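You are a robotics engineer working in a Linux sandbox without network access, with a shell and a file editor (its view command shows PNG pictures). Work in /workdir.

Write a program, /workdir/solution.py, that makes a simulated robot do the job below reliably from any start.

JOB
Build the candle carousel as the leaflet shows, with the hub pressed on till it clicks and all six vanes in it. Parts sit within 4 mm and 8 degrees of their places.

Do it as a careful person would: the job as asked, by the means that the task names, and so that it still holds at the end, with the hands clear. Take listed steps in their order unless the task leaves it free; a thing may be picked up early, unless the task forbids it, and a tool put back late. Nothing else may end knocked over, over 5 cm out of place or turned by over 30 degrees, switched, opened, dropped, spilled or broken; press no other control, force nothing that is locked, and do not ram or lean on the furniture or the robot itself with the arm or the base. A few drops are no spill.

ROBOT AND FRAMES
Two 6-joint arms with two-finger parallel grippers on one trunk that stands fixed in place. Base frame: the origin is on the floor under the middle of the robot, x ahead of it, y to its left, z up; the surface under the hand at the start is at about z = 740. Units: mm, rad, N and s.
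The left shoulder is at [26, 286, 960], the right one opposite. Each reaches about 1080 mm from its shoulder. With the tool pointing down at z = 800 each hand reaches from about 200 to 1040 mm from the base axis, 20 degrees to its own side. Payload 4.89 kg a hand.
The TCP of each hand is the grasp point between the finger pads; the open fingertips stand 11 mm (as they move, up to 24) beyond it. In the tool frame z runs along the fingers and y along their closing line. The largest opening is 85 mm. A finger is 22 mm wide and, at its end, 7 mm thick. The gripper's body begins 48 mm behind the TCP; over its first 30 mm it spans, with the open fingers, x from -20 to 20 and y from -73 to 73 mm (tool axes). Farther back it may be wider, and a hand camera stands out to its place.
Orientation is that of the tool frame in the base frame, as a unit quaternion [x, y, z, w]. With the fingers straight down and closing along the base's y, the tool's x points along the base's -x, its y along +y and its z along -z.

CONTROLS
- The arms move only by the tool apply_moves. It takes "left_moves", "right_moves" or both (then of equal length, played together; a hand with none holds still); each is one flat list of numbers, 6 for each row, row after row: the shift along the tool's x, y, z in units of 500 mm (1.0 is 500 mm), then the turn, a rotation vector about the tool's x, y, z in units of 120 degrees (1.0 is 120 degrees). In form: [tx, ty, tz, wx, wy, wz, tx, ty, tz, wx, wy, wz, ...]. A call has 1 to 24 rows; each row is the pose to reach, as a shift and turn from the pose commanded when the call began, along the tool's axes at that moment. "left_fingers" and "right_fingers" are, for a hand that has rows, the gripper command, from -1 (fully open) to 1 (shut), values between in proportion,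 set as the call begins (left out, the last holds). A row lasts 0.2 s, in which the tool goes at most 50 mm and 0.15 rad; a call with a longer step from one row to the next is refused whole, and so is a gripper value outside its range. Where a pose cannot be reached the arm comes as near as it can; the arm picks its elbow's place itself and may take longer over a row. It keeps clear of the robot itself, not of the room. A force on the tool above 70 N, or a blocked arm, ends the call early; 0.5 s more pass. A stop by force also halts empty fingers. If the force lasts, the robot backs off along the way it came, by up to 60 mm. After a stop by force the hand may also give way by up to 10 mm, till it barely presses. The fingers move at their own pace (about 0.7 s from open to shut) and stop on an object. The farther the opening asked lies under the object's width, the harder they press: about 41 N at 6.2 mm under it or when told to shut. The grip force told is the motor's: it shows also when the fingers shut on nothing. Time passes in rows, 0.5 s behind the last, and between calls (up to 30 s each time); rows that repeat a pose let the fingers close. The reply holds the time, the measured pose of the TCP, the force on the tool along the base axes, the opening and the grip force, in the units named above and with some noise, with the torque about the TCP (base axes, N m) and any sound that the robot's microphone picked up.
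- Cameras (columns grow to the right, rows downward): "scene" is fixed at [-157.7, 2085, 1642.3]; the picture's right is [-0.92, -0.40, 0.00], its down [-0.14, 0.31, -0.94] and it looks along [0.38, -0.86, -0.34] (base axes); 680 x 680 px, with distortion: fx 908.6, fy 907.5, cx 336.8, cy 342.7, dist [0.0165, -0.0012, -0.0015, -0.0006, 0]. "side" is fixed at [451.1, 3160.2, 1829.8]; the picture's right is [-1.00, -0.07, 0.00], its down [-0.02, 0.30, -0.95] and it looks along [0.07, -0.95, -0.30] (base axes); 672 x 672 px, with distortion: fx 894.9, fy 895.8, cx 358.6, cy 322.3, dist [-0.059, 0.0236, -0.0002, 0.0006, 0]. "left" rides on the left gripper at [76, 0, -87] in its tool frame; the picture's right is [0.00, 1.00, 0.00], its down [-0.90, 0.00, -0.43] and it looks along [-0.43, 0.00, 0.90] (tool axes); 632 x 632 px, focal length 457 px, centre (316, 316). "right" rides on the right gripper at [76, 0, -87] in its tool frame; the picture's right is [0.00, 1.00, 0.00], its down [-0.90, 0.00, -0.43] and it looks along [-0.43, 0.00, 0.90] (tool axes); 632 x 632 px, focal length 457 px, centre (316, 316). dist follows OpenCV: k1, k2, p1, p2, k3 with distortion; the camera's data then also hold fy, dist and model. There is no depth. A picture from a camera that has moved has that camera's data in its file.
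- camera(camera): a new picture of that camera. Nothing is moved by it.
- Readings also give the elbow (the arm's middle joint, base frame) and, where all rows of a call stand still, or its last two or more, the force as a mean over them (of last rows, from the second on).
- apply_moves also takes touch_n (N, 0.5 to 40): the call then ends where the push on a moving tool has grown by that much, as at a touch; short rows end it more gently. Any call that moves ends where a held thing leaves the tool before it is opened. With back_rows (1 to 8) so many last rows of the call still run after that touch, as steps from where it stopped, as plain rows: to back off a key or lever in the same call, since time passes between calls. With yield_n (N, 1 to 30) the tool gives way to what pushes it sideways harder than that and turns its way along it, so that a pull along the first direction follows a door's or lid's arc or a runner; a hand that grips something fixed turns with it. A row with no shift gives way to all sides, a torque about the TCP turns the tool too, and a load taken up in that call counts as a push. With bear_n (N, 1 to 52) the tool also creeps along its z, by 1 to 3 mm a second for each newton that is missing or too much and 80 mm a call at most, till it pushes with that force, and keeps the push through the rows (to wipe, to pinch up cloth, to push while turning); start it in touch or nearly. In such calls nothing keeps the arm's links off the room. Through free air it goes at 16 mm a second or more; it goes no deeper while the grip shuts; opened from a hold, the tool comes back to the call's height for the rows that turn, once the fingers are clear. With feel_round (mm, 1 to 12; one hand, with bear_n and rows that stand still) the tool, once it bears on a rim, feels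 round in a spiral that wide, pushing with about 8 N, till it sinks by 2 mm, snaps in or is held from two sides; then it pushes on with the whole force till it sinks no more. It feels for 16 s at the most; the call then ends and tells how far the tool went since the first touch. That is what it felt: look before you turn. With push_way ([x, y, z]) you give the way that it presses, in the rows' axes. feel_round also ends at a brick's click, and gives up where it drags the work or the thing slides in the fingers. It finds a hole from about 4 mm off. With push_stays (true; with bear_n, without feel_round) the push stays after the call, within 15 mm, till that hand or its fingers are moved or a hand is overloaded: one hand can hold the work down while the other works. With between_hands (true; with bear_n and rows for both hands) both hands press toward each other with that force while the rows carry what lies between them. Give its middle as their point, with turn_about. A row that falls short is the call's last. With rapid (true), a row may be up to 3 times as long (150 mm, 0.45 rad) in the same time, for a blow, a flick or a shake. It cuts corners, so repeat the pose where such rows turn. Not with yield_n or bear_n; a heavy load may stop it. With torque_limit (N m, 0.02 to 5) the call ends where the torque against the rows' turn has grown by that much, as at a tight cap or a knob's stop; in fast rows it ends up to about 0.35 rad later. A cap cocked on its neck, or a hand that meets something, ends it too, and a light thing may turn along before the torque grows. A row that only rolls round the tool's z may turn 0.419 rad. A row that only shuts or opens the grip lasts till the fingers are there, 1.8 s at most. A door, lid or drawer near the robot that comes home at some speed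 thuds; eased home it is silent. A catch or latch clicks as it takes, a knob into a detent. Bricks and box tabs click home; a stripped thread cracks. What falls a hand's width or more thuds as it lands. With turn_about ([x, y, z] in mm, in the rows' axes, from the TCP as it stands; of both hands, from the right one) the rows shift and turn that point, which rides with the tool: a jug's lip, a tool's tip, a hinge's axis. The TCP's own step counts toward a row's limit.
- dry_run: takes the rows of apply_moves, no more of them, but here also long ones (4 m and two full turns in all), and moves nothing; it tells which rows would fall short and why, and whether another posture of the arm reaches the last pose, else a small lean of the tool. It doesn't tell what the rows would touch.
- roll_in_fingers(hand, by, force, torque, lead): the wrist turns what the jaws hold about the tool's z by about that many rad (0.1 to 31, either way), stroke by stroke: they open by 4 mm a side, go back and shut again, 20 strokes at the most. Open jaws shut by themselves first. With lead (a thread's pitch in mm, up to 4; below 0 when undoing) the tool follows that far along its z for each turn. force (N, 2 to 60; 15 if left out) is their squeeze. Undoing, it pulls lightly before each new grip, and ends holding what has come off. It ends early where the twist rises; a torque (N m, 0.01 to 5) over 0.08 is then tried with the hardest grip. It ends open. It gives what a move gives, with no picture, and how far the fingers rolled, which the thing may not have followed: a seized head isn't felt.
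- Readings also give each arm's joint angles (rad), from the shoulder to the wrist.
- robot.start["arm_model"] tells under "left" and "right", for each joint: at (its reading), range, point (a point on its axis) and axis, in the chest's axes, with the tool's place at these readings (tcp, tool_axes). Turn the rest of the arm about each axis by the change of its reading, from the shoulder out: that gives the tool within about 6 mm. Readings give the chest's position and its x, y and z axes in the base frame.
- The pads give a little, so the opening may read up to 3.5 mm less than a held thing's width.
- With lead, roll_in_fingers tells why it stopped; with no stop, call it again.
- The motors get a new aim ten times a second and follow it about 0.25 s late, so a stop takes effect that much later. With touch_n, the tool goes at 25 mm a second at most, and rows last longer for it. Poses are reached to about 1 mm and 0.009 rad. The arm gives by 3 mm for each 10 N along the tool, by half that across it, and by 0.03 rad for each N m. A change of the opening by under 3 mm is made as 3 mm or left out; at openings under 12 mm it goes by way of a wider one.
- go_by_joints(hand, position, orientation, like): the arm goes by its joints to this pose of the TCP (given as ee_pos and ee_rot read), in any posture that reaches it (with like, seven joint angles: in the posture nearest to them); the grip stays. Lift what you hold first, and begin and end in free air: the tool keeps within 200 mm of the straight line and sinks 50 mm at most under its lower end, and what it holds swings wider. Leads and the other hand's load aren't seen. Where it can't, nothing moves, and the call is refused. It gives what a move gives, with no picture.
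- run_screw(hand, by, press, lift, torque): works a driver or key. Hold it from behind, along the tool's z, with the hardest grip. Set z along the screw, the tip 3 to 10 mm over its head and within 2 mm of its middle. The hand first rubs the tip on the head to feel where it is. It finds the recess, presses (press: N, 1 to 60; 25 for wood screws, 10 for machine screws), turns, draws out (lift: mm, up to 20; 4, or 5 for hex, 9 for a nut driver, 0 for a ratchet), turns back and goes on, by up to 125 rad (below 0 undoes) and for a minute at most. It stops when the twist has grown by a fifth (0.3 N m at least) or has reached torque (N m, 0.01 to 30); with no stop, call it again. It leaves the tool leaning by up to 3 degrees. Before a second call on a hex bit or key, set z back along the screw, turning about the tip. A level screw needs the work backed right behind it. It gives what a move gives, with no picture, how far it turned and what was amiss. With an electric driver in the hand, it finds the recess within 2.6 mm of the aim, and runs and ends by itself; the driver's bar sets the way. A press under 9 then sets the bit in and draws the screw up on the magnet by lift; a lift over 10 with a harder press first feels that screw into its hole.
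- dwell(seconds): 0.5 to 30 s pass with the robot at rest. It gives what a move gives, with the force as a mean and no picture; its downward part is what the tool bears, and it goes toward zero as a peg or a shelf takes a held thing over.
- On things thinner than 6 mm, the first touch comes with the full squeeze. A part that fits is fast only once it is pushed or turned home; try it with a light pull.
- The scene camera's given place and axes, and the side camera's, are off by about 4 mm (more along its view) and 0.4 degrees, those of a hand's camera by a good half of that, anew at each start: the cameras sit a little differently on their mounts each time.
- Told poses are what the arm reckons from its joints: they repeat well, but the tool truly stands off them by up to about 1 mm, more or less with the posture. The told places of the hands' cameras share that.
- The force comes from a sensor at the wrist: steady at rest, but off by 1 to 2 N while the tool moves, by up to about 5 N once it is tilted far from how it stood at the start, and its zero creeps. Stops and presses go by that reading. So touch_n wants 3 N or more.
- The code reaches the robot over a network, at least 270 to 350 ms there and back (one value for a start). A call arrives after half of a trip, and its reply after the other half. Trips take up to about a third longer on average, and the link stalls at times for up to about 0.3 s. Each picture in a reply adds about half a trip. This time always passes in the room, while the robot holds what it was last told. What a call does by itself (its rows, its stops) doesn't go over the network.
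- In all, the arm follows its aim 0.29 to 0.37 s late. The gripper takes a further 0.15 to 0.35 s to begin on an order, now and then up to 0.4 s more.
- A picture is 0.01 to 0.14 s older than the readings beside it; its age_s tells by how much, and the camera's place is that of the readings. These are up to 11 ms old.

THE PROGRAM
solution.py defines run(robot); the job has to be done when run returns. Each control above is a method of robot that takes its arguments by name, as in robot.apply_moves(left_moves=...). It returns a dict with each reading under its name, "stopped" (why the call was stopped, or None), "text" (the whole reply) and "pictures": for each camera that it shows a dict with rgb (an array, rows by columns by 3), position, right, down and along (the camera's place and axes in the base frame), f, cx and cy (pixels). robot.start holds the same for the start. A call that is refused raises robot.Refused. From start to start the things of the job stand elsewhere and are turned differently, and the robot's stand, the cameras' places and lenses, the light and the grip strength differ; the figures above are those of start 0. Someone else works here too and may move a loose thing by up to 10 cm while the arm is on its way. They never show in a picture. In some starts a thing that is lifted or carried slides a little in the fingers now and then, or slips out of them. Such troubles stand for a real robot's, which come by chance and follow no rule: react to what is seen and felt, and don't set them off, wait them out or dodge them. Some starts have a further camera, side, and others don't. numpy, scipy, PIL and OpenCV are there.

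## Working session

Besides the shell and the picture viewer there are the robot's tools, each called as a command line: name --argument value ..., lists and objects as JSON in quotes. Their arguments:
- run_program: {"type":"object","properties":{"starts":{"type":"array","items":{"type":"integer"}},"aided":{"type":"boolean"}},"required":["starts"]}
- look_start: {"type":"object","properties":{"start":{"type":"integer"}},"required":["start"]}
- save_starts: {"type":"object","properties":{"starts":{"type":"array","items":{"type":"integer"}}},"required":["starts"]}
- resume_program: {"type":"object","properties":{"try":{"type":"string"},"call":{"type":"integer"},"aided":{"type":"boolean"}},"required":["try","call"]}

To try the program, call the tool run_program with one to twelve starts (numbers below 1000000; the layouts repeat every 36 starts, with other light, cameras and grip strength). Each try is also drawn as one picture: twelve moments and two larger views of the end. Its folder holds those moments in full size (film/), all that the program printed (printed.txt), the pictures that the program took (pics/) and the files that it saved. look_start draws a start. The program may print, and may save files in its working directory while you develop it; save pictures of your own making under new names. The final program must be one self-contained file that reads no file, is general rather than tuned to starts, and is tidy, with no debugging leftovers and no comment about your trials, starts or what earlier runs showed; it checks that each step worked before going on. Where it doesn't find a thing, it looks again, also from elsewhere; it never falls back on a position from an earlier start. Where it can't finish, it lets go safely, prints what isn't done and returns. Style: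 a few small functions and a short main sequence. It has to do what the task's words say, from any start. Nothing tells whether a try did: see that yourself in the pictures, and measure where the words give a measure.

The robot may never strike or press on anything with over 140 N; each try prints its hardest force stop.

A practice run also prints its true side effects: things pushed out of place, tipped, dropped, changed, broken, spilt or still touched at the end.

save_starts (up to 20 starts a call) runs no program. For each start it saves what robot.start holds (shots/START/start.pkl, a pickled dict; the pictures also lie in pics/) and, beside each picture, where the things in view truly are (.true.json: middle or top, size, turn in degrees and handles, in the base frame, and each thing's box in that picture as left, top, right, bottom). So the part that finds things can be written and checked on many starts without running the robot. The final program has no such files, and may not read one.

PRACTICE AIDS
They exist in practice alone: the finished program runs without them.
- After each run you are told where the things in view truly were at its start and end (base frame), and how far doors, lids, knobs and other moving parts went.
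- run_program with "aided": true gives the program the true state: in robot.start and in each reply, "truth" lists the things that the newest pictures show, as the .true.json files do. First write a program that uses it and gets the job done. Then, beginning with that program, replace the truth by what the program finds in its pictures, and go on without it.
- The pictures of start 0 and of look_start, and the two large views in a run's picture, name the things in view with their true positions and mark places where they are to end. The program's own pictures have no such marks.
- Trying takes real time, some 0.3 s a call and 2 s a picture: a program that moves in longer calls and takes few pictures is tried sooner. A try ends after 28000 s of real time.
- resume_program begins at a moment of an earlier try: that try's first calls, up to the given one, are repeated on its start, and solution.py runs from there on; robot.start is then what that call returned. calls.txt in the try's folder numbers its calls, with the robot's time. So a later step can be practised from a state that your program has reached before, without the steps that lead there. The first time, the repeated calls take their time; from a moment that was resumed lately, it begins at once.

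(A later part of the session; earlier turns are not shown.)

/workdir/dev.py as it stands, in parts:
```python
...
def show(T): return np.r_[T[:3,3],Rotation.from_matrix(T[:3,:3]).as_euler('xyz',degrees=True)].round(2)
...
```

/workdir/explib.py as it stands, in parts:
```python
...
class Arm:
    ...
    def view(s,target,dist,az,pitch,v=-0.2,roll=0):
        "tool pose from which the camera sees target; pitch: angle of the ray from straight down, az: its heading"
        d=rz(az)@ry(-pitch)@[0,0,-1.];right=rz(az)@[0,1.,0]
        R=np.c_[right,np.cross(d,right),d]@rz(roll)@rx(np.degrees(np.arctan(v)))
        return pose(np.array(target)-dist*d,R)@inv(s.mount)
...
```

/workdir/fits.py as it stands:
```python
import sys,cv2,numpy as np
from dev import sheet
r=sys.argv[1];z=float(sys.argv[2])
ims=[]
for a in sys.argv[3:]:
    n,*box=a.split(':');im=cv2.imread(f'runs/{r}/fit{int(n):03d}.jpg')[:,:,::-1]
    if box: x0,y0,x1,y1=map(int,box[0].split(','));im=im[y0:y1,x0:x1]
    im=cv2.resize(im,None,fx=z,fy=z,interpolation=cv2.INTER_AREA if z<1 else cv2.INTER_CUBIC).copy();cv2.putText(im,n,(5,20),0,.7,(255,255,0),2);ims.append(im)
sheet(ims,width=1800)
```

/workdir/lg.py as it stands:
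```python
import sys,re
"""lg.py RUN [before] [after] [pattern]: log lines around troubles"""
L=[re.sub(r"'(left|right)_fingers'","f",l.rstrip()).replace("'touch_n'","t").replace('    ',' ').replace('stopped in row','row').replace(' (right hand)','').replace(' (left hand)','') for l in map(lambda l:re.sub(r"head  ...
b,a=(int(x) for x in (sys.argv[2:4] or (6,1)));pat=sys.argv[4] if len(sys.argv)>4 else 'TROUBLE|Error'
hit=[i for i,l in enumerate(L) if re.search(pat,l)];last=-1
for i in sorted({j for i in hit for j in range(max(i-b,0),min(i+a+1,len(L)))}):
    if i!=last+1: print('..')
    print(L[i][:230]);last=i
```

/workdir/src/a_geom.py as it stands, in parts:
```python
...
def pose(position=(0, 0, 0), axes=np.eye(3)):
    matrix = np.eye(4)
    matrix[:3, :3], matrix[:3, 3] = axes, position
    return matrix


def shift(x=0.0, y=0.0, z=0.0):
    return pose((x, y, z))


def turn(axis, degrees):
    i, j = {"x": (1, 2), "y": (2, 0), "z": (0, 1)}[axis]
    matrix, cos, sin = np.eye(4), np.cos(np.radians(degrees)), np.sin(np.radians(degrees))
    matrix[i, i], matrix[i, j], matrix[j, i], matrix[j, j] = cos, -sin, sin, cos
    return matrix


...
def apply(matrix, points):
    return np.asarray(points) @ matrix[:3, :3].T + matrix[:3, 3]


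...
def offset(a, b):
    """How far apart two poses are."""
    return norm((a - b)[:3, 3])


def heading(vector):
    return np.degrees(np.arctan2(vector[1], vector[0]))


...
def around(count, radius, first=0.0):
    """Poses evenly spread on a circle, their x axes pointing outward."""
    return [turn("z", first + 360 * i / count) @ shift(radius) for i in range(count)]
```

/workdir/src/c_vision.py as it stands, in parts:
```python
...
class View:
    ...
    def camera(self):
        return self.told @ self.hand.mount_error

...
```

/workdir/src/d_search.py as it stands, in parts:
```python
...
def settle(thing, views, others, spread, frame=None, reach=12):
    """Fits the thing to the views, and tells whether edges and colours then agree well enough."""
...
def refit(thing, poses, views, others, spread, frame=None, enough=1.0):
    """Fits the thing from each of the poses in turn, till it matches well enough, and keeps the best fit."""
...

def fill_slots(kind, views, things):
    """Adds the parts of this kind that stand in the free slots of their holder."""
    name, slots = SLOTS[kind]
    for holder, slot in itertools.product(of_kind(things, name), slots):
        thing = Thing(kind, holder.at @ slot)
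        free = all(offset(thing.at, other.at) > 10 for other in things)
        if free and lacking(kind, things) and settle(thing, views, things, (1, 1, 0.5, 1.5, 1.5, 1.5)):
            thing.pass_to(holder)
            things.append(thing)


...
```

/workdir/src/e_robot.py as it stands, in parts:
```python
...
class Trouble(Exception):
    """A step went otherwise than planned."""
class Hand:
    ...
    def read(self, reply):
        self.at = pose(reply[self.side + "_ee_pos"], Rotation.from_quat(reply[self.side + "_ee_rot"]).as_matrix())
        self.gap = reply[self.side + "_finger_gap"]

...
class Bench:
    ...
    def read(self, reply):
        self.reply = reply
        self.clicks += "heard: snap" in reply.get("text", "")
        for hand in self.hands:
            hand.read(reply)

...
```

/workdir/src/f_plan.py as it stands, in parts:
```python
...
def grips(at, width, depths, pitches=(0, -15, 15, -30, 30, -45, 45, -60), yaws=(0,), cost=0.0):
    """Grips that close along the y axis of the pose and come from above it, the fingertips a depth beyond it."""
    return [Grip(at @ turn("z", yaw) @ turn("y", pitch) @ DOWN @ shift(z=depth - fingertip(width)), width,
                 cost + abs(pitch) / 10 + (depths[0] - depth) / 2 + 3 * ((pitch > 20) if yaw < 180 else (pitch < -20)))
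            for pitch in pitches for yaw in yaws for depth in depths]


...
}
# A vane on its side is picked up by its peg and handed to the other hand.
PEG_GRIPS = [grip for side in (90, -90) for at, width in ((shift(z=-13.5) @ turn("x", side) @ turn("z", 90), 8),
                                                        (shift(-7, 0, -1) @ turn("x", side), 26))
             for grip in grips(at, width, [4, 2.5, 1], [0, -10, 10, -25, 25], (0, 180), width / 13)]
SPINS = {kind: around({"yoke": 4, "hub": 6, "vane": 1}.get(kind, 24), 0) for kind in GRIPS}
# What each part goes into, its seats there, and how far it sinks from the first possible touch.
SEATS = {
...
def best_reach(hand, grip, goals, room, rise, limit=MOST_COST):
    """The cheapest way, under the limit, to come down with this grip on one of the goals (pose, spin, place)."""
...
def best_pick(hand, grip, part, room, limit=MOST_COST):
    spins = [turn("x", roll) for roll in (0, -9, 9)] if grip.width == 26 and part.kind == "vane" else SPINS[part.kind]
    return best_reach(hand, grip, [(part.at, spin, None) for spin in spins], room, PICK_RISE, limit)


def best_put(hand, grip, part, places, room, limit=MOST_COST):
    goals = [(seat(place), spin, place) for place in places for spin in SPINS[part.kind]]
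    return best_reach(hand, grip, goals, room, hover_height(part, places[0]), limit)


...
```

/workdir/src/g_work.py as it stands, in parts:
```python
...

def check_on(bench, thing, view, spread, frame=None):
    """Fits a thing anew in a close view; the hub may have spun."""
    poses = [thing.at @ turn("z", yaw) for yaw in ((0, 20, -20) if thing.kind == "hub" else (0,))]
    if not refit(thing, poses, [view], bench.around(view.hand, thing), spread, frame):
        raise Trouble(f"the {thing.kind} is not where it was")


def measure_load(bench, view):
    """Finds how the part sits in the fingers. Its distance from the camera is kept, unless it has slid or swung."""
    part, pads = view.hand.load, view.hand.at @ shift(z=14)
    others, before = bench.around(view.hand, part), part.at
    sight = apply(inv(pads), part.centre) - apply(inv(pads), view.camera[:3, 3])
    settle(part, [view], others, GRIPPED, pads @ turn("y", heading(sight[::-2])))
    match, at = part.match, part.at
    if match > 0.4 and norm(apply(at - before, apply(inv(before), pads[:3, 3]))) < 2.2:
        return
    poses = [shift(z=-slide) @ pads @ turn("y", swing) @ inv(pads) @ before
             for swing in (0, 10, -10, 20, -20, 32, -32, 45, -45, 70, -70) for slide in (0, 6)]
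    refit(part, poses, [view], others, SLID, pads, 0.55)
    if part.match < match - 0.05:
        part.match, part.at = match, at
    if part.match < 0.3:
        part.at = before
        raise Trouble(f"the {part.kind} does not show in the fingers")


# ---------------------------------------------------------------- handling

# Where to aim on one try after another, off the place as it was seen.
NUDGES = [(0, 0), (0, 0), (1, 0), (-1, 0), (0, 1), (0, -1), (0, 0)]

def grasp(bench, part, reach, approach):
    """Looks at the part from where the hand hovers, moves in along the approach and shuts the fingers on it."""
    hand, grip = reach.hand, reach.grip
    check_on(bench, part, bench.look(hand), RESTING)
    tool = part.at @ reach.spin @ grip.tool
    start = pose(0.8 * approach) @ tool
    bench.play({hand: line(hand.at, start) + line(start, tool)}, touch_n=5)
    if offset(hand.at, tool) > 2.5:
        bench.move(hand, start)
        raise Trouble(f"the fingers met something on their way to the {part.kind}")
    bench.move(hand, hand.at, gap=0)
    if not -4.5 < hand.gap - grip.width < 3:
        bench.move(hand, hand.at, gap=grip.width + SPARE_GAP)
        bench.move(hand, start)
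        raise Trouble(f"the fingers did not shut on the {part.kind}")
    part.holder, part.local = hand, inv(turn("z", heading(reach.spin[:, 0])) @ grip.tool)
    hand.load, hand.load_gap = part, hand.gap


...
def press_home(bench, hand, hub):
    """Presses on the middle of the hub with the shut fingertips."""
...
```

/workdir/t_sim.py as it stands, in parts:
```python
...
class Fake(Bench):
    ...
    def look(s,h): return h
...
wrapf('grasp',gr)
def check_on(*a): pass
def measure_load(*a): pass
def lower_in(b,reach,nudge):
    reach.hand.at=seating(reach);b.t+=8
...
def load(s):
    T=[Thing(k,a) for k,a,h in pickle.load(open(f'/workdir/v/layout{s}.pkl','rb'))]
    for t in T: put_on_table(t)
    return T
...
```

View /workdir/runs/014_start4/film.png

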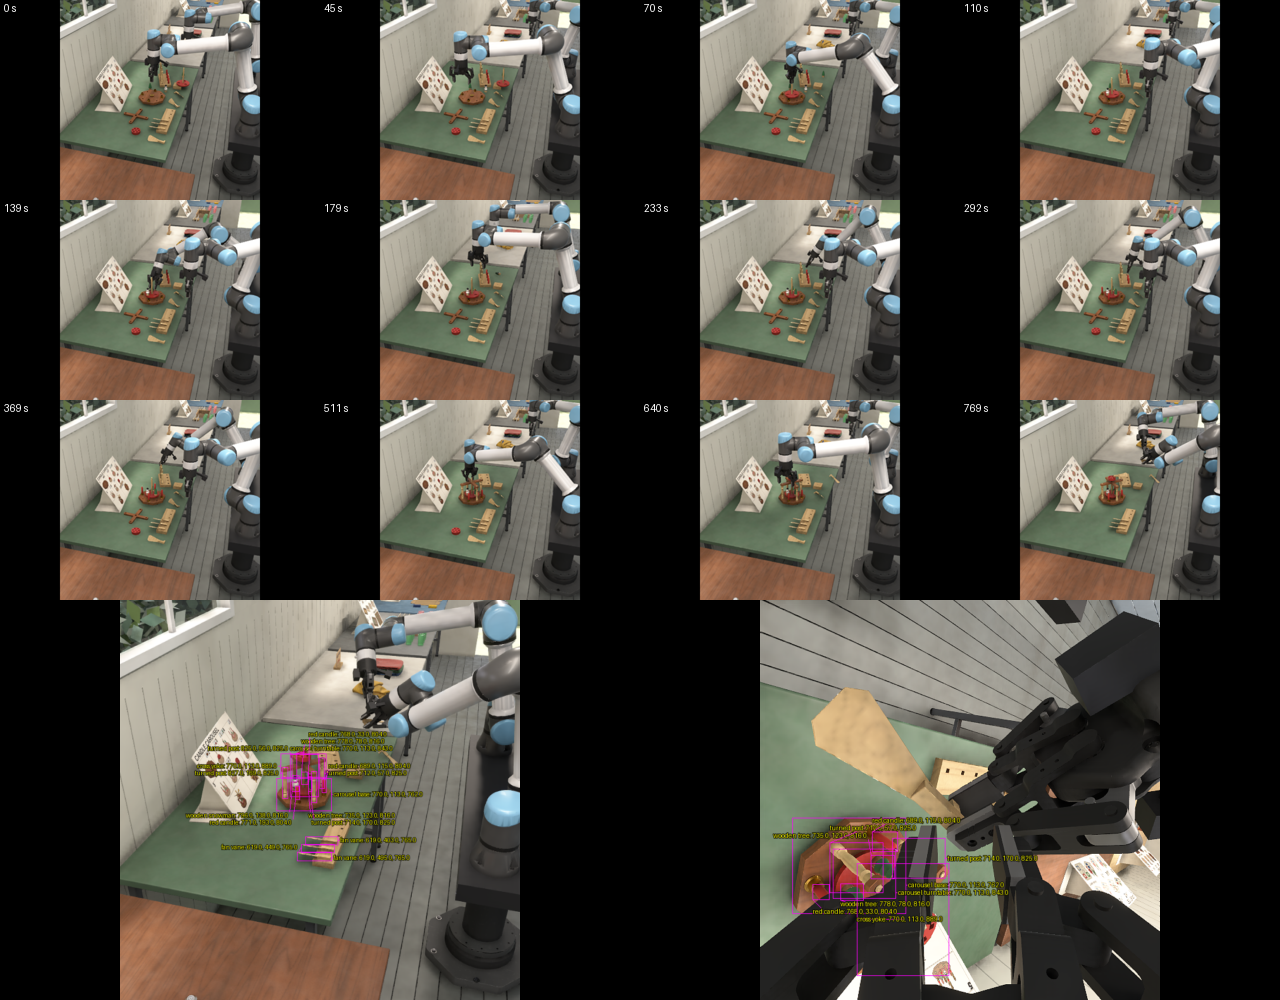

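```bash
cd /workdir && python3 lg.py 014_start4 0 400 "install \('yoke" | grep -v " err " | cut -c1-170 | tail -n +90; python3 fits.py 014_start4 0.7 22 23 24 25 27 28 29 30
```

```text
[83 658s] mv l 14  (670.0 -188.3 1051.4) F(1.6 -2.4 -0.7) gap 27.6
[84 658s]   fit#28 vane 0.48  d (-1.7 -0.1 2.5 3.7 3.0 -0.6) at (659.5 -202.8 1038.2 -41.8 -12.7 168.8)
[85 663s] mv r 14 {f: 0.39} (625.0 -253.2 1107.1) F(0.7 1.1 0.2) gap 26.4
[86 663s]   fit#29 vane 0.75  d (-2.3 -1.6 -1.7 -2.5 -2.5 4.4) at (658.1 -201.5 1038.7 -39.6 -9.9 172.7)
[87 667s] mv r 2 {t: 5} (636.5 -219.4 1065.9) F(0.6 0.4 0.1) gap 26.4
[88 668s] mv r 1 {f: 1.0} (636.4 -219.5 1066.0) F(0.7 0.2 0.0) gap 12.0
[89 670s] mv l 1 {f: 0.02} (670.0 -188.3 1051.3) F(1.3 -2.6 0.0) gap 42.0
[90 672s] mv l 3  (693.2 -116.7 1132.0) F(1.5 -2.0 -0.7) gap 42.0
[91 677s] mv l 24  (418.9 560.2 1102.9) F(0.3 -0.1 -0.2) gap 42.0
[92 679s] mv l 2  (420.4 559.0 1100.0) F(0.4 -0.3 0.7) gap 42.0
[93 679s]   fit#30 vane 0.74  d (-0.2 0.3 -0.1 -0.5 -0.8 -0.1) at (658.5 -201.6 1039.0 -40.0 -9.4 172.5)
[94 683s] mv r 14  (734.3 88.6 1001.5) F(0.6 0.0 0.0) gap 12.0
[95 683s]   fit#31 vane 0.77  d (-0.0 -0.2 -0.0 -0.3 -0.3 0.2) at (754.5 101.6 971.4 -0.1 0.5 -148.4)
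[95 683s]   fit#32 hub 0.80  d (0.0 0.2 0.1 -0.5 0.1 -0.2) at (769.9 113.4 914.4 -0.4 0.0 -28.1)
[96 685s] mv r 1 {t: 5} (733.1 90.8 985.0) F(0.2 0.3 -0.1) gap 12.0
[97 685s]   fit#33 vane 0.76  d (0.0 0.0 0.0 -0.0 0.0 -0.0) at (752.8 103.3 954.3 0.1 -0.5 -147.9)
[97 685s]   fit#34 hub 0.74  d (-0.0 -0.1 0.0 -0.1 -0.2 -0.1) at (769.8 113.4 914.5 -0.5 -0.2 -28.2)
[98 687s] mv r 1 {t: 5} (733.2 90.4 980.4) F(0.3 0.1 0.6) gap 12.0
[99 687s]   fit#35 vane 0.79  d (0.0 -0.1 0.0 -0.0 -0.0 0.1) at (753.0 103.2 949.4 0.1 -0.5 -148.0)
[99 687s]   fit#36 hub 0.72  d (0.2 0.0 0.1 0.4 -0.2 20.4) at (770.0 113.3 914.5 -0.2 -0.3 -7.8)
[100 690s] mv r 11 {t: 5} (734.7 87.7 977.5) F(0.4 -0.2 1.2) gap 12.0 STOP row 5: touch
[101 692s] mv r 3  (734.8 87.7 1000.8) F(0.6 0.3 0.1) gap 12.0
[102 692s]   fit#37 vane 0.75  d (0.0 0.0 0.0 0.1 -0.2 0.1) at (753.2 102.8 970.1 0.2 0.2 -141.2)
[103 694s] mv r 7  (743.0 79.4 1002.7) F(0.3 0.1 -0.5) gap 12.0
[104 694s]   fit#38 vane 0.77  d (-0.0 0.0 0.0 0.1 0.1 -0.0) at (757.4 98.4 971.8 0.8 -0.2 -127.4)
[104 694s]   fit#39 hub 0.76  d (-0.3 -0.3 0.1 0.1 0.1 -18.5) at (769.7 113.1 914.6 -0.0 -0.1 -26.3)
[105 696s] mv r 1  (743.0 79.4 1002.7) F(0.4 0.7 -0.6) gap 12.0
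[106 696s]   fit#40 vane 0.77  d (0.0 0.0 0.0 0.0 0.0 0.0) at (757.4 98.4 971.8 0.9 -0.2 -127.4)
[107 700s] mv r 8  (733.3 88.4 1002.6) F(0.5 0.1 0.1) gap 12.0
[108 700s]   fit#41 vane 0.71  d (0.6 0.2 0.3 0.9 -4.2 -0.2) at (753.4 101.9 972.9 1.0 4.3 -146.4)
[108 700s]   fit#42 hub 0.80  d (0.2 -0.1 0.1 -0.1 0.1 -0.1) at (769.8 112.9 914.7 -0.2 -0.1 -26.4)
[109 702s] mv r 1 {t: 5} (733.8 87.9 986.3) F(0.3 0.4 0.0) gap 12.0
[110 702s]   fit#43 vane 0.71  d (0.1 0.0 0.0 0.3 0.3 -0.0) at (751.8 100.2 954.9 0.4 -0.6 -146.4)
[110 702s]   fit#44 hub 0.72  d (0.1 0.2 0.0 0.2 -0.1 20.1) at (769.9 113.0 914.7 -0.0 -0.2 -6.3)
[111 704s] mv r 2  (735.0 87.9 1002.2) F(0.5 0.3 -0.5) gap 12.0
[112 704s]   fit#45 vane 0.73  d (-0.0 0.0 -0.0 -0.1 -0.1 -0.0) at (752.8 100.7 970.9 0.3 -0.5 -146.4)
[113 707s] mv r 8  (744.8 78.4 1003.2) F(0.6 0.3 -0.1) gap 12.0
[114 707s]   fit#46 vane 0.71  d (0.1 -0.0 0.0 0.1 0.2 0.0) at (757.2 96.9 971.8 0.3 -0.0 -126.6)
[114 707s]   fit#47 hub 0.66  d (-0.5 0.1 -0.0 -0.1 0.1 -19.8) at (769.4 113.1 914.7 -0.0 -0.1 -26.1)
[115 709s] mv r 1  (744.8 78.4 1003.2) F(0.5 0.5 -0.6) gap 12.0
[116 709s]   fit#48 vane 0.71  d (-0.0 0.0 0.0 0.1 0.1 -0.0) at (757.2 96.9 971.8 0.4 -0.1 -126.6)
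[117 712s] mv r 8  (735.5 89.1 1003.4) F(0.3 0.5 0.0) gap 12.0
[118 712s]   fit#49 vane 0.73  d (-0.1 -0.0 -0.0 -0.1 -0.1 0.0) at (753.3 102.7 972.2 -0.3 0.3 -146.0)
[118 712s]   fit#50 hub 0.74  d (0.2 0.1 0.0 -0.2 0.1 -0.2) at (769.7 113.2 914.8 -0.2 -0.1 -26.4)
[119 714s] mv r 1 {t: 5} (734.6 89.6 985.9) F(0.5 0.1 -0.1) gap 12.0
[120 714s]   fit#51 vane 0.70  d (0.0 -0.0 0.0 -0.2 -0.2 0.0) at (752.6 102.5 954.8 -0.2 -0.1 -146.5)
[120 714s]   fit#52 hub 0.78  d (0.2 0.1 0.0 0.2 -0.1 -20.3) at (770.0 113.2 914.8 0.0 -0.2 -46.6)
[121 716s] mv r 2  (734.9 89.3 1002.8) F(0.2 0.1 -0.2) gap 12.0
[122 716s]   fit#53 vane 0.73  d (0.0 0.1 0.0 0.2 0.2 -0.1) at (752.5 102.4 971.2 -0.0 -0.3 -146.4)
[123 720s] mv r 8  (728.5 102.6 1003.3) F(0.7 0.1 0.1) gap 12.0
[124 720s]   fit#54 vane 0.68  d (0.1 -0.0 0.0 -0.1 0.0 0.0) at (749.8 108.6 972.1 0.4 0.3 -166.3)
[124 720s]   fit#55 hub 0.74  d (0.2 -0.3 0.1 -0.2 0.0 20.2) at (769.8 112.8 914.8 -0.3 -0.1 -26.4)
[125 722s] mv r 1  (728.5 102.6 1003.3) F(0.6 0.0 0.0) gap 12.0
[126 722s]   fit#56 vane 0.66  d (-0.0 -0.0 0.0 -0.1 -0.1 0.0) at (749.8 108.6 972.1 0.3 0.4 -166.4)
[127 725s] mv r 8  (735.6 88.9 1003.0) F(0.2 0.3 -0.3) gap 12.0
[128 725s]   fit#57 vane 0.73  d (-0.0 -0.0 -0.0 -0.1 -0.2 0.0) at (753.7 101.8 971.6 -0.2 0.0 -146.5)
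[128 725s]   fit#58 hub 0.73  d (0.1 -0.1 0.0 0.0 0.0 0.0) at (769.9 112.7 914.9 -0.2 -0.1 -26.4)
[129 727s] mv r 1 {t: 5} (735.8 89.1 986.7) F(0.3 0.5 0.5) gap 12.0
[130 727s]   fit#59 vane 0.71  d (-0.0 -0.1 -0.0 -0.1 -0.1 0.1) at (753.8 101.7 954.9 0.1 -0.0 -146.5)
[130 727s]   fit#60 hub 0.76  d (-0.2 0.1 -0.0 0.1 -0.1 -0.4) at (769.7 112.9 914.9 -0.1 -0.1 -26.8)
[131 729s] mv r 1 {t: 5} (734.5 89.5 981.9) F(0.4 -0.1 0.0) gap 12.0
[132 729s]   fit#61 vane 0.72  d (0.0 0.1 0.0 0.1 0.2 -0.0) at (752.6 102.1 950.5 0.2 -0.2 -147.0)
[132 729s]   fit#62 hub 0.74  d (0.1 -0.1 -0.0 0.0 0.1 0.5) at (769.8 112.8 914.9 -0.1 -0.1 -26.3)
[133 733s] mv r 9 {t: 5} (735.0 88.9 964.9) F(0.8 0.3 0.3) gap 12.0 STOP row 9: touch
[134 734s] mv r 1 {f: 0.39} (735.0 88.9 964.9) F(0.7 0.3 0.3) gap 26.1
[135 736s] mv r 2  (734.7 88.9 1024.9) F(0.6 0.3 -0.6) gap 26.1
[136 736s]   fit#63 vane 0.86  d (-0.4 -0.2 -1.4 0.3 -2.0 -0.2) at (752.9 101.4 933.1 1.0 1.8 -146.5)
[136 736s] == install ('vane',)
[136 736s] plan vane (545.7 598.8 746.9 -80.3 -4.6 -6.0) 0.0s NONE
[136 736s] plan vane (545.7 598.8 746.9 -80.3 -4.6 -6.0) 1.1s left w26 (-7 -20 -1 90 0 180) cost 2.7; right w12 (24 -0 31 180 15 -0) cost 4.9;
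[137 743s] mv r 24  (446.6 -554.9 1109.2) F(0.6 -0.1 0.3) gap 26.1
[138 745s] mv r 4  (420.3 -559.8 1100.6) F(0.4 0.1 0.0) gap 26.1
[139 748s] mv l 13 {f: 0.06} (536.7 598.3 826.4) F(0.4 -0.1 0.4) gap 39.3
[140 748s]   fit#64 vane 0.66  d (0.4 -0.1 -0.3 -0.4 -0.2 0.1) at (546.0 598.6 746.4 -80.8 -4.8 -5.9)
[141 752s] mv l 3 {t: 5} (537.6 597.6 765.6) F(-0.1 -0.3 0.0) gap 39.3
[142 754s] mv l 1 {f: 1.0} (537.6 597.6 765.6) F(0.2 -0.6 0.4) gap 27.6
[143 756s] mv l 4  (537.8 597.7 825.4) F(0.3 -0.3 0.0) gap 27.6
[144 756s]   fit#65 vane 0.35  d (0.1 -1.1 -1.1 0.2 -36.7 0.1) at (547.4 597.4 812.9 -89.9 -41.5 -5.8)
[145 762s] mv l 23  (553.0 9.8 1052.2) F(-0.9 -1.1 2.4) gap 27.6
[146 762s]   fit#66 vane 0.40  d (-0.1 -0.0 -0.1 0.2 -0.2 0.0) at (557.3 0.4 1041.0 -46.1 -10.7 -149.3)
[147 768s] mv r 20 {f: 0.39} (562.4 -64.2 1105.9) F(0.6 0.9 0.0) gap 26.1
[148 768s] TROUBLE the vane is not where it was
[148 768s]   fit#67 vane 0.02 LOW d (-0.9 -3.4 -0.3 -0.4 0.4 -4.3) at (558.8 -7.2 1039.7 -46.0 -11.2 -153.7)
```

View /workdir/v/m.png

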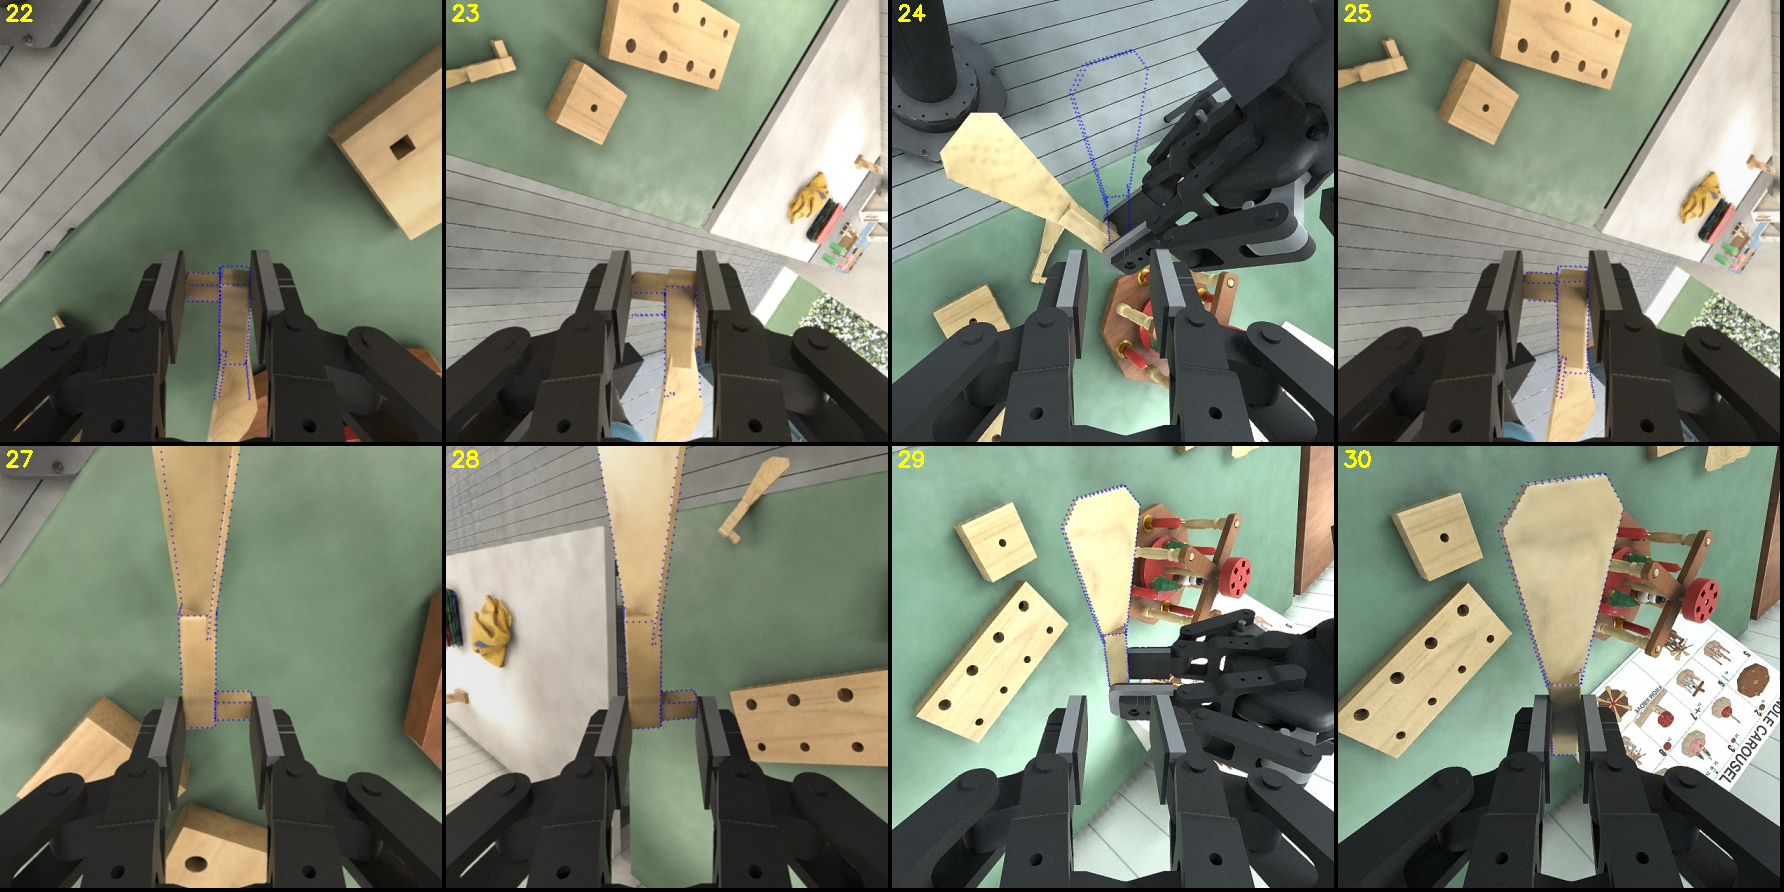

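```bash
cd /workdir && ls runs/014_start4/pics | head -5; cat > t_off.py <<'EOF'
from dev import *
import re,sys
r=sys.argv[1];base=int(sys.argv[2])
L=open(f'runs/{r}/log.txt').read().split('\n')
ee={}
for l in L:
    m=re.match(r'\[(\d+) \d+s\]\s+mv (\w) \d+ (?:\{.*?\})? \((.*?)\) F',l)
    if m: ee[int(m[1])]=(m[2],np.array(list(map(float,m[3].split()))))
fs=sorted(glob.glob(f'runs/{r}/pics/*.json'));fs=[f for f in fs if 'true' not in f]
for f in fs:
    p=json.load(open(f))
    if not('left' in f or 'right' in f): continue
    told=pose(p['position'],np.c_[p['right'],p['down'],p['along']]);at=told@inv(MOUNT)
    s=f.split('_')[-1][0]
    c=[(norm(at[:3,3]-e),k,e) for k,(h,e) in ee.items() if h==s]
    d,k,e=min(c,key=lambda x:x[0])
    if d<3: print(f.split('/')[-1],k,(at[:3,3]-e).round(2),'tool',(at[:3,:3].T@(at[:3,3]-e)).round(2),show(at).round(0))
EOF
python3 t_off.py 014_start4 236 | awk 'NR%3==1' | head -30; cat runs/014_start4/pics/$(ls runs/014_start4/pics | grep json | grep -v true | tail -1)
```

```text
275_right.json
275_right.png
281_left.json
281_left.png
285_left.json
281_left.json 3 [-0.18  0.79  0.47] tool [ 0.25  0.77 -0.47] [ 842.  374.  825. -180.    0.  174.]
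289_left.json 11 [-0.11  0.96  0.49] tool [ 0.76  0.6  -0.48] [792.  92. 957. 179.  -0. 134.]
298_left.json 19 [-0.21  0.57  0.38] tool [ 0.55  0.25 -0.38] [792.  92. 968. 180.  -0. 134.]
306_left.json 27 [-0.15  0.7   0.3 ] tool [ 0.24  0.68 -0.3 ] [ 770.  115. 1042. -180.   -0.  172.]
319_left.json 39 [-0.16  0.83  0.19] tool [ 0.33  0.77 -0.19] [768. 115. 989. 180.   0. 168.]
328_left.json 47 [-0.24  0.36  0.27] tool [-0.08 -0.14 -0.48] [ 560.   17. 1053.  136.   12.   31.]
360_left.json 77 [0.14 1.1  0.28] tool [ 0.72  0.85 -0.23] [ 617.  -34.  827. -180.   -5.  133.]
368_right.json 85 [-0.52  0.65 -0.08] tool [0.71 0.25 0.35] [ 624. -253. 1107.  139.   -1.  159.]
380_right.json 96 [-0.5   0.1  -0.03] tool [ 0.37  0.35 -0.06] [ 733.   91.  985. -179.   13. -148.]
387_right.json 103 [-0.56  0.38 -0.29] tool [0.11 0.68 0.26] [ 742.   80. 1002. -178.   14. -127.]
393_right.json 109 [-0.29 -0.04 -0.02] tool [ 0.26  0.13 -0.03] [ 734.   88.  986.  180.    9. -146.]
399_right.json 113 [-0.76  0.48 -0.17] tool [0.09 0.9  0.16] [ 744.   79. 1003.  180.   10. -127.]
406_right.json 121 [-0.68  0.45 -0.28] tool [0.36 0.75 0.23] [ 734.   90. 1003.  180.   10. -147.]
412_right.json 127 [-0.31  0.17 -0.23] tool [0.21 0.31 0.2 ] [ 735.   89. 1003.  180.   10. -147.]
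420_right.json 135 [-0.34  0.29 -0.1 ] tool [0.14 0.43 0.08] [ 734.   89. 1025. -180.   10. -146.]
431_left.json 145 [-0.2  0.9  0.4] tool [ 0.72 -0.31 -0.62] [ 553.   11. 1053.  134.  -16.   56.]
{"position": [512.1, -147.8, 1167.6], "right": [-0.2437, 0.6639, 0.7071], "down": [0.9521, 0.0252, 0.3045], "along": [0.1844, 0.7474, -0.6382], "f": 457.4, "cx": 316.0, "cy": 316.0, "age_s": 0.042}
```

```bash
cd /workdir && cat > ed.py <<'EOF'
def sub(f,a,b):
    f=f if '.' in f else __import__('glob').glob(f'/workdir/src/{f}_*.py')[0]
    s=open(f).read();assert s.count(a)==1,(f,a,s.count(a));open(f,'w').write(s.replace(a,b))
def between(f,a,b,new):
    f=f if '.' in f else __import__('glob').glob(f'/workdir/src/{f}_*.py')[0]
    s=open(f).read();i=s.index(a);j=s.index(b,i) if b else len(s);open(f,'w').write(s[:i]+new+s[j:])
EOF
python3 - <<'EOF'
from ed import *
between('f','# A vane on its side','SPINS =','''# A vane on its side is picked up by its peg and handed to the other hand.
PEG_GRIPS = [grip for side in (81, 90, -90)
             for at, width in ((shift(z=-13.5) @ turn("x", side) @ turn("z", 90), 8),
                               (shift(-7, 0, -1) @ turn("x", side), 27))
             for grip in grips(at, width, [4, 2.5, 1], [0, -10, 10, -25, 25], (0, 180), width / 13)]
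''')
between('f','    spins = [turn("x", roll)','\n\ndef best_put','''    return best_reach(hand, grip, [(part.at, spin, None) for spin in SPINS[part.kind]], room, PICK_RISE, limit)
''')
sub('g','inv(turn("z", heading(reach.spin[:, 0])) @ grip.tool)','inv(reach.spin @ grip.tool)')
between('g','def check_on','# ---------------------------------------------------------------- handling','''def check_on(bench, thing, view, spread, frame=None):
    """Fits a thing anew in a close view. A hub in plain view is tried at other turns too, as it spins freely."""
    yaws = (0, 20, -20) if thing.kind == "hub" and not view.hand.load and not riders(thing, bench.things) else (0,)
    if not refit(thing, [thing.at @ turn("z", yaw) for yaw in yaws], [view], bench.around(view.hand, thing), spread, frame):
        raise Trouble(f"the {thing.kind} is not where it was")


def measure_load(bench, view):
    """Finds how the part sits in the fingers. Its distance from the camera is kept, unless it has slid or swung."""
    part, pads = view.hand.load, view.hand.at @ shift(z=14)
    others, before = bench.around(view.hand, part), part.at
    sight = apply(inv(pads), part.centre) - apply(inv(pads), view.camera[:3, 3])
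    settle(part, [view], others, GRIPPED, pads @ turn("y", heading(sight[::-2])))
    moved = offset(part.at @ inv(before) @ pads, pads) > 2.2
    if part.match > 0.4 and not moved:
        return
    fits = [(part.match - 0.05 * moved, part.at)]
    for swing, slide in itertools.product((0, 10, -10, 20, -20, 32, -32, 45, -45, 70, -70), (0, 6)):
        part.at = shift(z=-slide) @ pads @ turn("y", swing) @ inv(pads) @ before
        settle(part, [view], others, SLID, pads, reach=16)
        fits.append((part.match - 0.02 - abs(swing) / 400, part.at))
        if part.match > 0.6:
            break
    match, part.at = max(fits, key=lambda each: each[0])
    if match < 0.25:
        part.at = before
        raise Trouble(f"the {part.kind} does not show in the fingers")


''')
sub('d','def fill_slots(','''def riders(holder, things):
    return [thing for thing in things if thing.holder is holder]


def fill_slots(''')
sub('g','''            check_on(bench, part, bench.look(hand), RESTING)
            error''','''            view, holder = bench.look(hand), reach.place.holder
            check_on(bench, holder, view, HOLDING[holder.kind], holder.at)
            check_on(bench, part, view, RESTING)
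            error''')
sub('t_sim.py',"def check_on(*a): pass","def check_on(*a): pass\ndef press_home(*a): pass\nG['press_home']=press_home")
EOF
export OMP_NUM_THREADS=1 OPENBLAS_NUM_THREADS=1; (python3 t_sim.py $(seq 0 2 35) > v/simA.txt 2>&1 &) ; timeout 570 python3 t_sim.py $(seq 1 2 35) > v/simB.txt 2>&1; cat v/simA.txt v/simB.txt | sort -n | cut -c1-230
```

```text
0 [752.   7.] 22s cpu 543s H27:2> vaR-15:2 H27:2> vaL-15:2 H27:2> vaR-15:5 vaL0:4 vaL0:6 !!! no way was found to fetch a vane (1 left)
1 [817. -21.] 22s cpu 586s H27:2> vaR-15:1 H27:6> vaL-15:2 H27:9> vaL-15:5 H27:3> vaR-15:5 vaL-15:6 vaL-15:10
2 [751.  23.] 20s cpu 547s H27:4> vaR-30:2 H27:1> vaL-15:2 H27:1> vaR-15:4 vaL0:2 vaL0:5 vaL0:5
3 [689.  22.] 24s cpu 599s H27:3> vaR-15:2 H27:4> vaL15:3 H27:2> vaR-15:5 vaL0:4 vaL0:5 vaR-15:9
4 [770. 114.] 24s cpu 592s H27:2> vaR-15:1 H27:3> vaL-15:3 H27:3> vaR-15:6 vaL0:4 vaL0:5 vaL0:4
5 [701.  40.] 21s cpu 525s H27:2> vaR-15:1 H27:4> vaL15:1 vaL0:4 vaL0:5 vaL0:5 vaL0:5
6 [689. -88.] 22s cpu 581s H27:2> vaR-15:1 H27:2> vaR15:1 H8:8> vaR0:5 vaR0:4 vaL0:5 vaR0:6
7 [ 654. -130.] 21s cpu 553s H8:7> vaR0:1 H27:2> vaL-15:1 H27:1> vaR-15:2 vaR0:5 vaR0:5 vaL0:6
8 [763.  98.] 23s cpu 557s H27:2> vaR-15:1 H27:3> vaL-15:3 vaL0:1 vaL0:5 vaL0:5 vaL0:4
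9 [509.  71.] 21s cpu 607s H27:1> vaR15:1 H8:8> vaR0:1 H27:2> vaR-15:5 vaL0:4 vaR0:4 vaR0:5
10 [886.  29.] 14s cpu 116s !!! no way was found to fetch a candle (4 left)
11 [704.  21.] 23s cpu 596s H27:2> vaR-15:1 H27:3> vaR15:3 TIGHT(- -2 10) H27:5> TIGHT(vane -1 10) vaL-15:3 H27:3> vaR-15:6 vaL0:5 vaL0:5
12 [750.  -9.] 26s cpu 513s H27:2> vaR-15:1 H27:2> vaL-15:2 vaR0:2 vaL0:5 vaL0:5 !!! no way was found to fetch a vane (1 left)
13 [629. -50.] 19s cpu 598s H27:2> vaL-15:1 H27:1> vaR15:1 H27:2> vaL15:2 vaL0:4 vaR0:5 vaL0:6
14 [689.  57.] 20s cpu 591s H27:1> vaR-15:1 H27:1> vaR15:3 vaR0:2 vaL0:4 vaL0:5 vaR0:6
15 [701.  24.] 29s cpu 529s H27:2> vaR-15:1 H27:1> vaR15:2 vaL0:3 vaL0:5 vaL0:5 !!! no way was found to fetch a vane (1 left)
16 [618. -18.] 18s cpu 590s H27:2> vaL-15:1 H27:2> vaR15:1 vaL0:2 vaL0:4 vaR0:5 vaL0:6
17 [694.  14.] 19s cpu 611s H27:2> vaR-15:1 H27:1> vaR15:1 H27:2> vaR15:3 vaL0:5 vaL0:5 vaR0:6
18 [676. -25.] 17s cpu 575s H27:1> vaL-15:1 H27:3> vaR15:1 H27:3> vaR-15:3 vaR0:4 vaL0:5 vaL0:5
19 [800.  38.] 23s cpu 570s caR-15:10 H27:2> vaR-15:2 H27:1> vaR-15:4 H27:4> vaR-15:5 vaL0:4 vaL0:6 vaL-15:7
20 [845.  -2.] 21s cpu 488s H27:1> vaR-15:1 H27:2> vaL-15:3 vaL-15:8 !!! no way was found to fetch a vane (3 left)
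21 [ 758. -126.] 20s cpu 562s H27:2> vaL-15:2 H27:3> vaR15:2 H27:1> vaR-15:3 vaR0:4 vaR0:5 vaR0:6
22 [744.  18.] 22s cpu 573s H27:2> vaR-15:1 H27:1> vaR-15:4 vaL0:1 H27:2> vaL-15:4 vaL0:5 vaL0:5
23 [801. -61.] 29s cpu 475s H27:2> vaR-15:1 vaR0:3 vaR0:3 vaR0:5 vaR-15:7 !!! no way was found to fetch a vane (1 left)
24 [694.  61.] 20s cpu 587s H27:2> vaR-15:1 H27:2> vaR15:3 vaL0:3 vaL0:4 vaL0:5 vaL0:4
25 [633. -84.] 24s cpu 521s H27:1> vaR15:1 H27:2> vaR-15:2 vaL0:4 vaL0:5 vaR0:5 !!! no way was found to fetch a vane (1 left)
26 [771.  12.] 20s cpu 534s H27:5> vaR-30:3 H27:1> vaR-15:4 vaL0:3 vaL0:6 vaL0:6 vaL0:7
27 [655. -16.] 25s cpu 602s H27:2> vaL-15:2 H8:8> vaR0:1 H27:2> vaR-15:3 H27:2> vaR-15:4 vaL0:4 vaL0:5
28 [772.  38.] 25s cpu 608s H27:2> vaR-15:2 H27:2> vaR-15:5 H27:2> vaL-15:3 vaL0:5 vaL0:6 vaL0:4
29 [758. -72.] 21s cpu 531s H27:2> vaR-15:1 H27:3> vaR15:4 vaR0:2 vaR0:4 vaR0:6 vaR15:8
30 [780. -66.] 27s cpu 459s H27:2> vaR-15:1 vaR0:2 vaL0:5 vaL0:4 !!! no way was found to fetch a vane (2 left)
31 [728. -47.] 20s cpu 571s H27:1> vaL-15:1 H27:2> vaR15:1 H27:3> vaR-15:3 vaR0:4 vaL0:6 vaL0:6
32 [700.  -7.] 22s cpu 592s H27:1> vaR-15:1 H27:1> vaR15:1 H27:2> vaR15:2 vaL0:5 vaL0:5 vaR0:6
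33 [ 707. -146.] 23s cpu 559s H27:2> vaR15:1 H27:2> vaL-15:1 H27:2> vaR-15:3 vaR0:5 vaR0:5 H27:2> vaR-15:3
34 [773. -61.] 29s cpu 454s vaR0:2 vaR0:2 vaL0:4 vaL-15:9 !!! no way was found to fetch a vane (2 left)
35 [699.  85.] 23s cpu 585s H27:3> vaR-15:1 H27:2> vaL15:1 H27:2> vaR-15:5 vaL0:4 vaL0:5 vaL0:4
```

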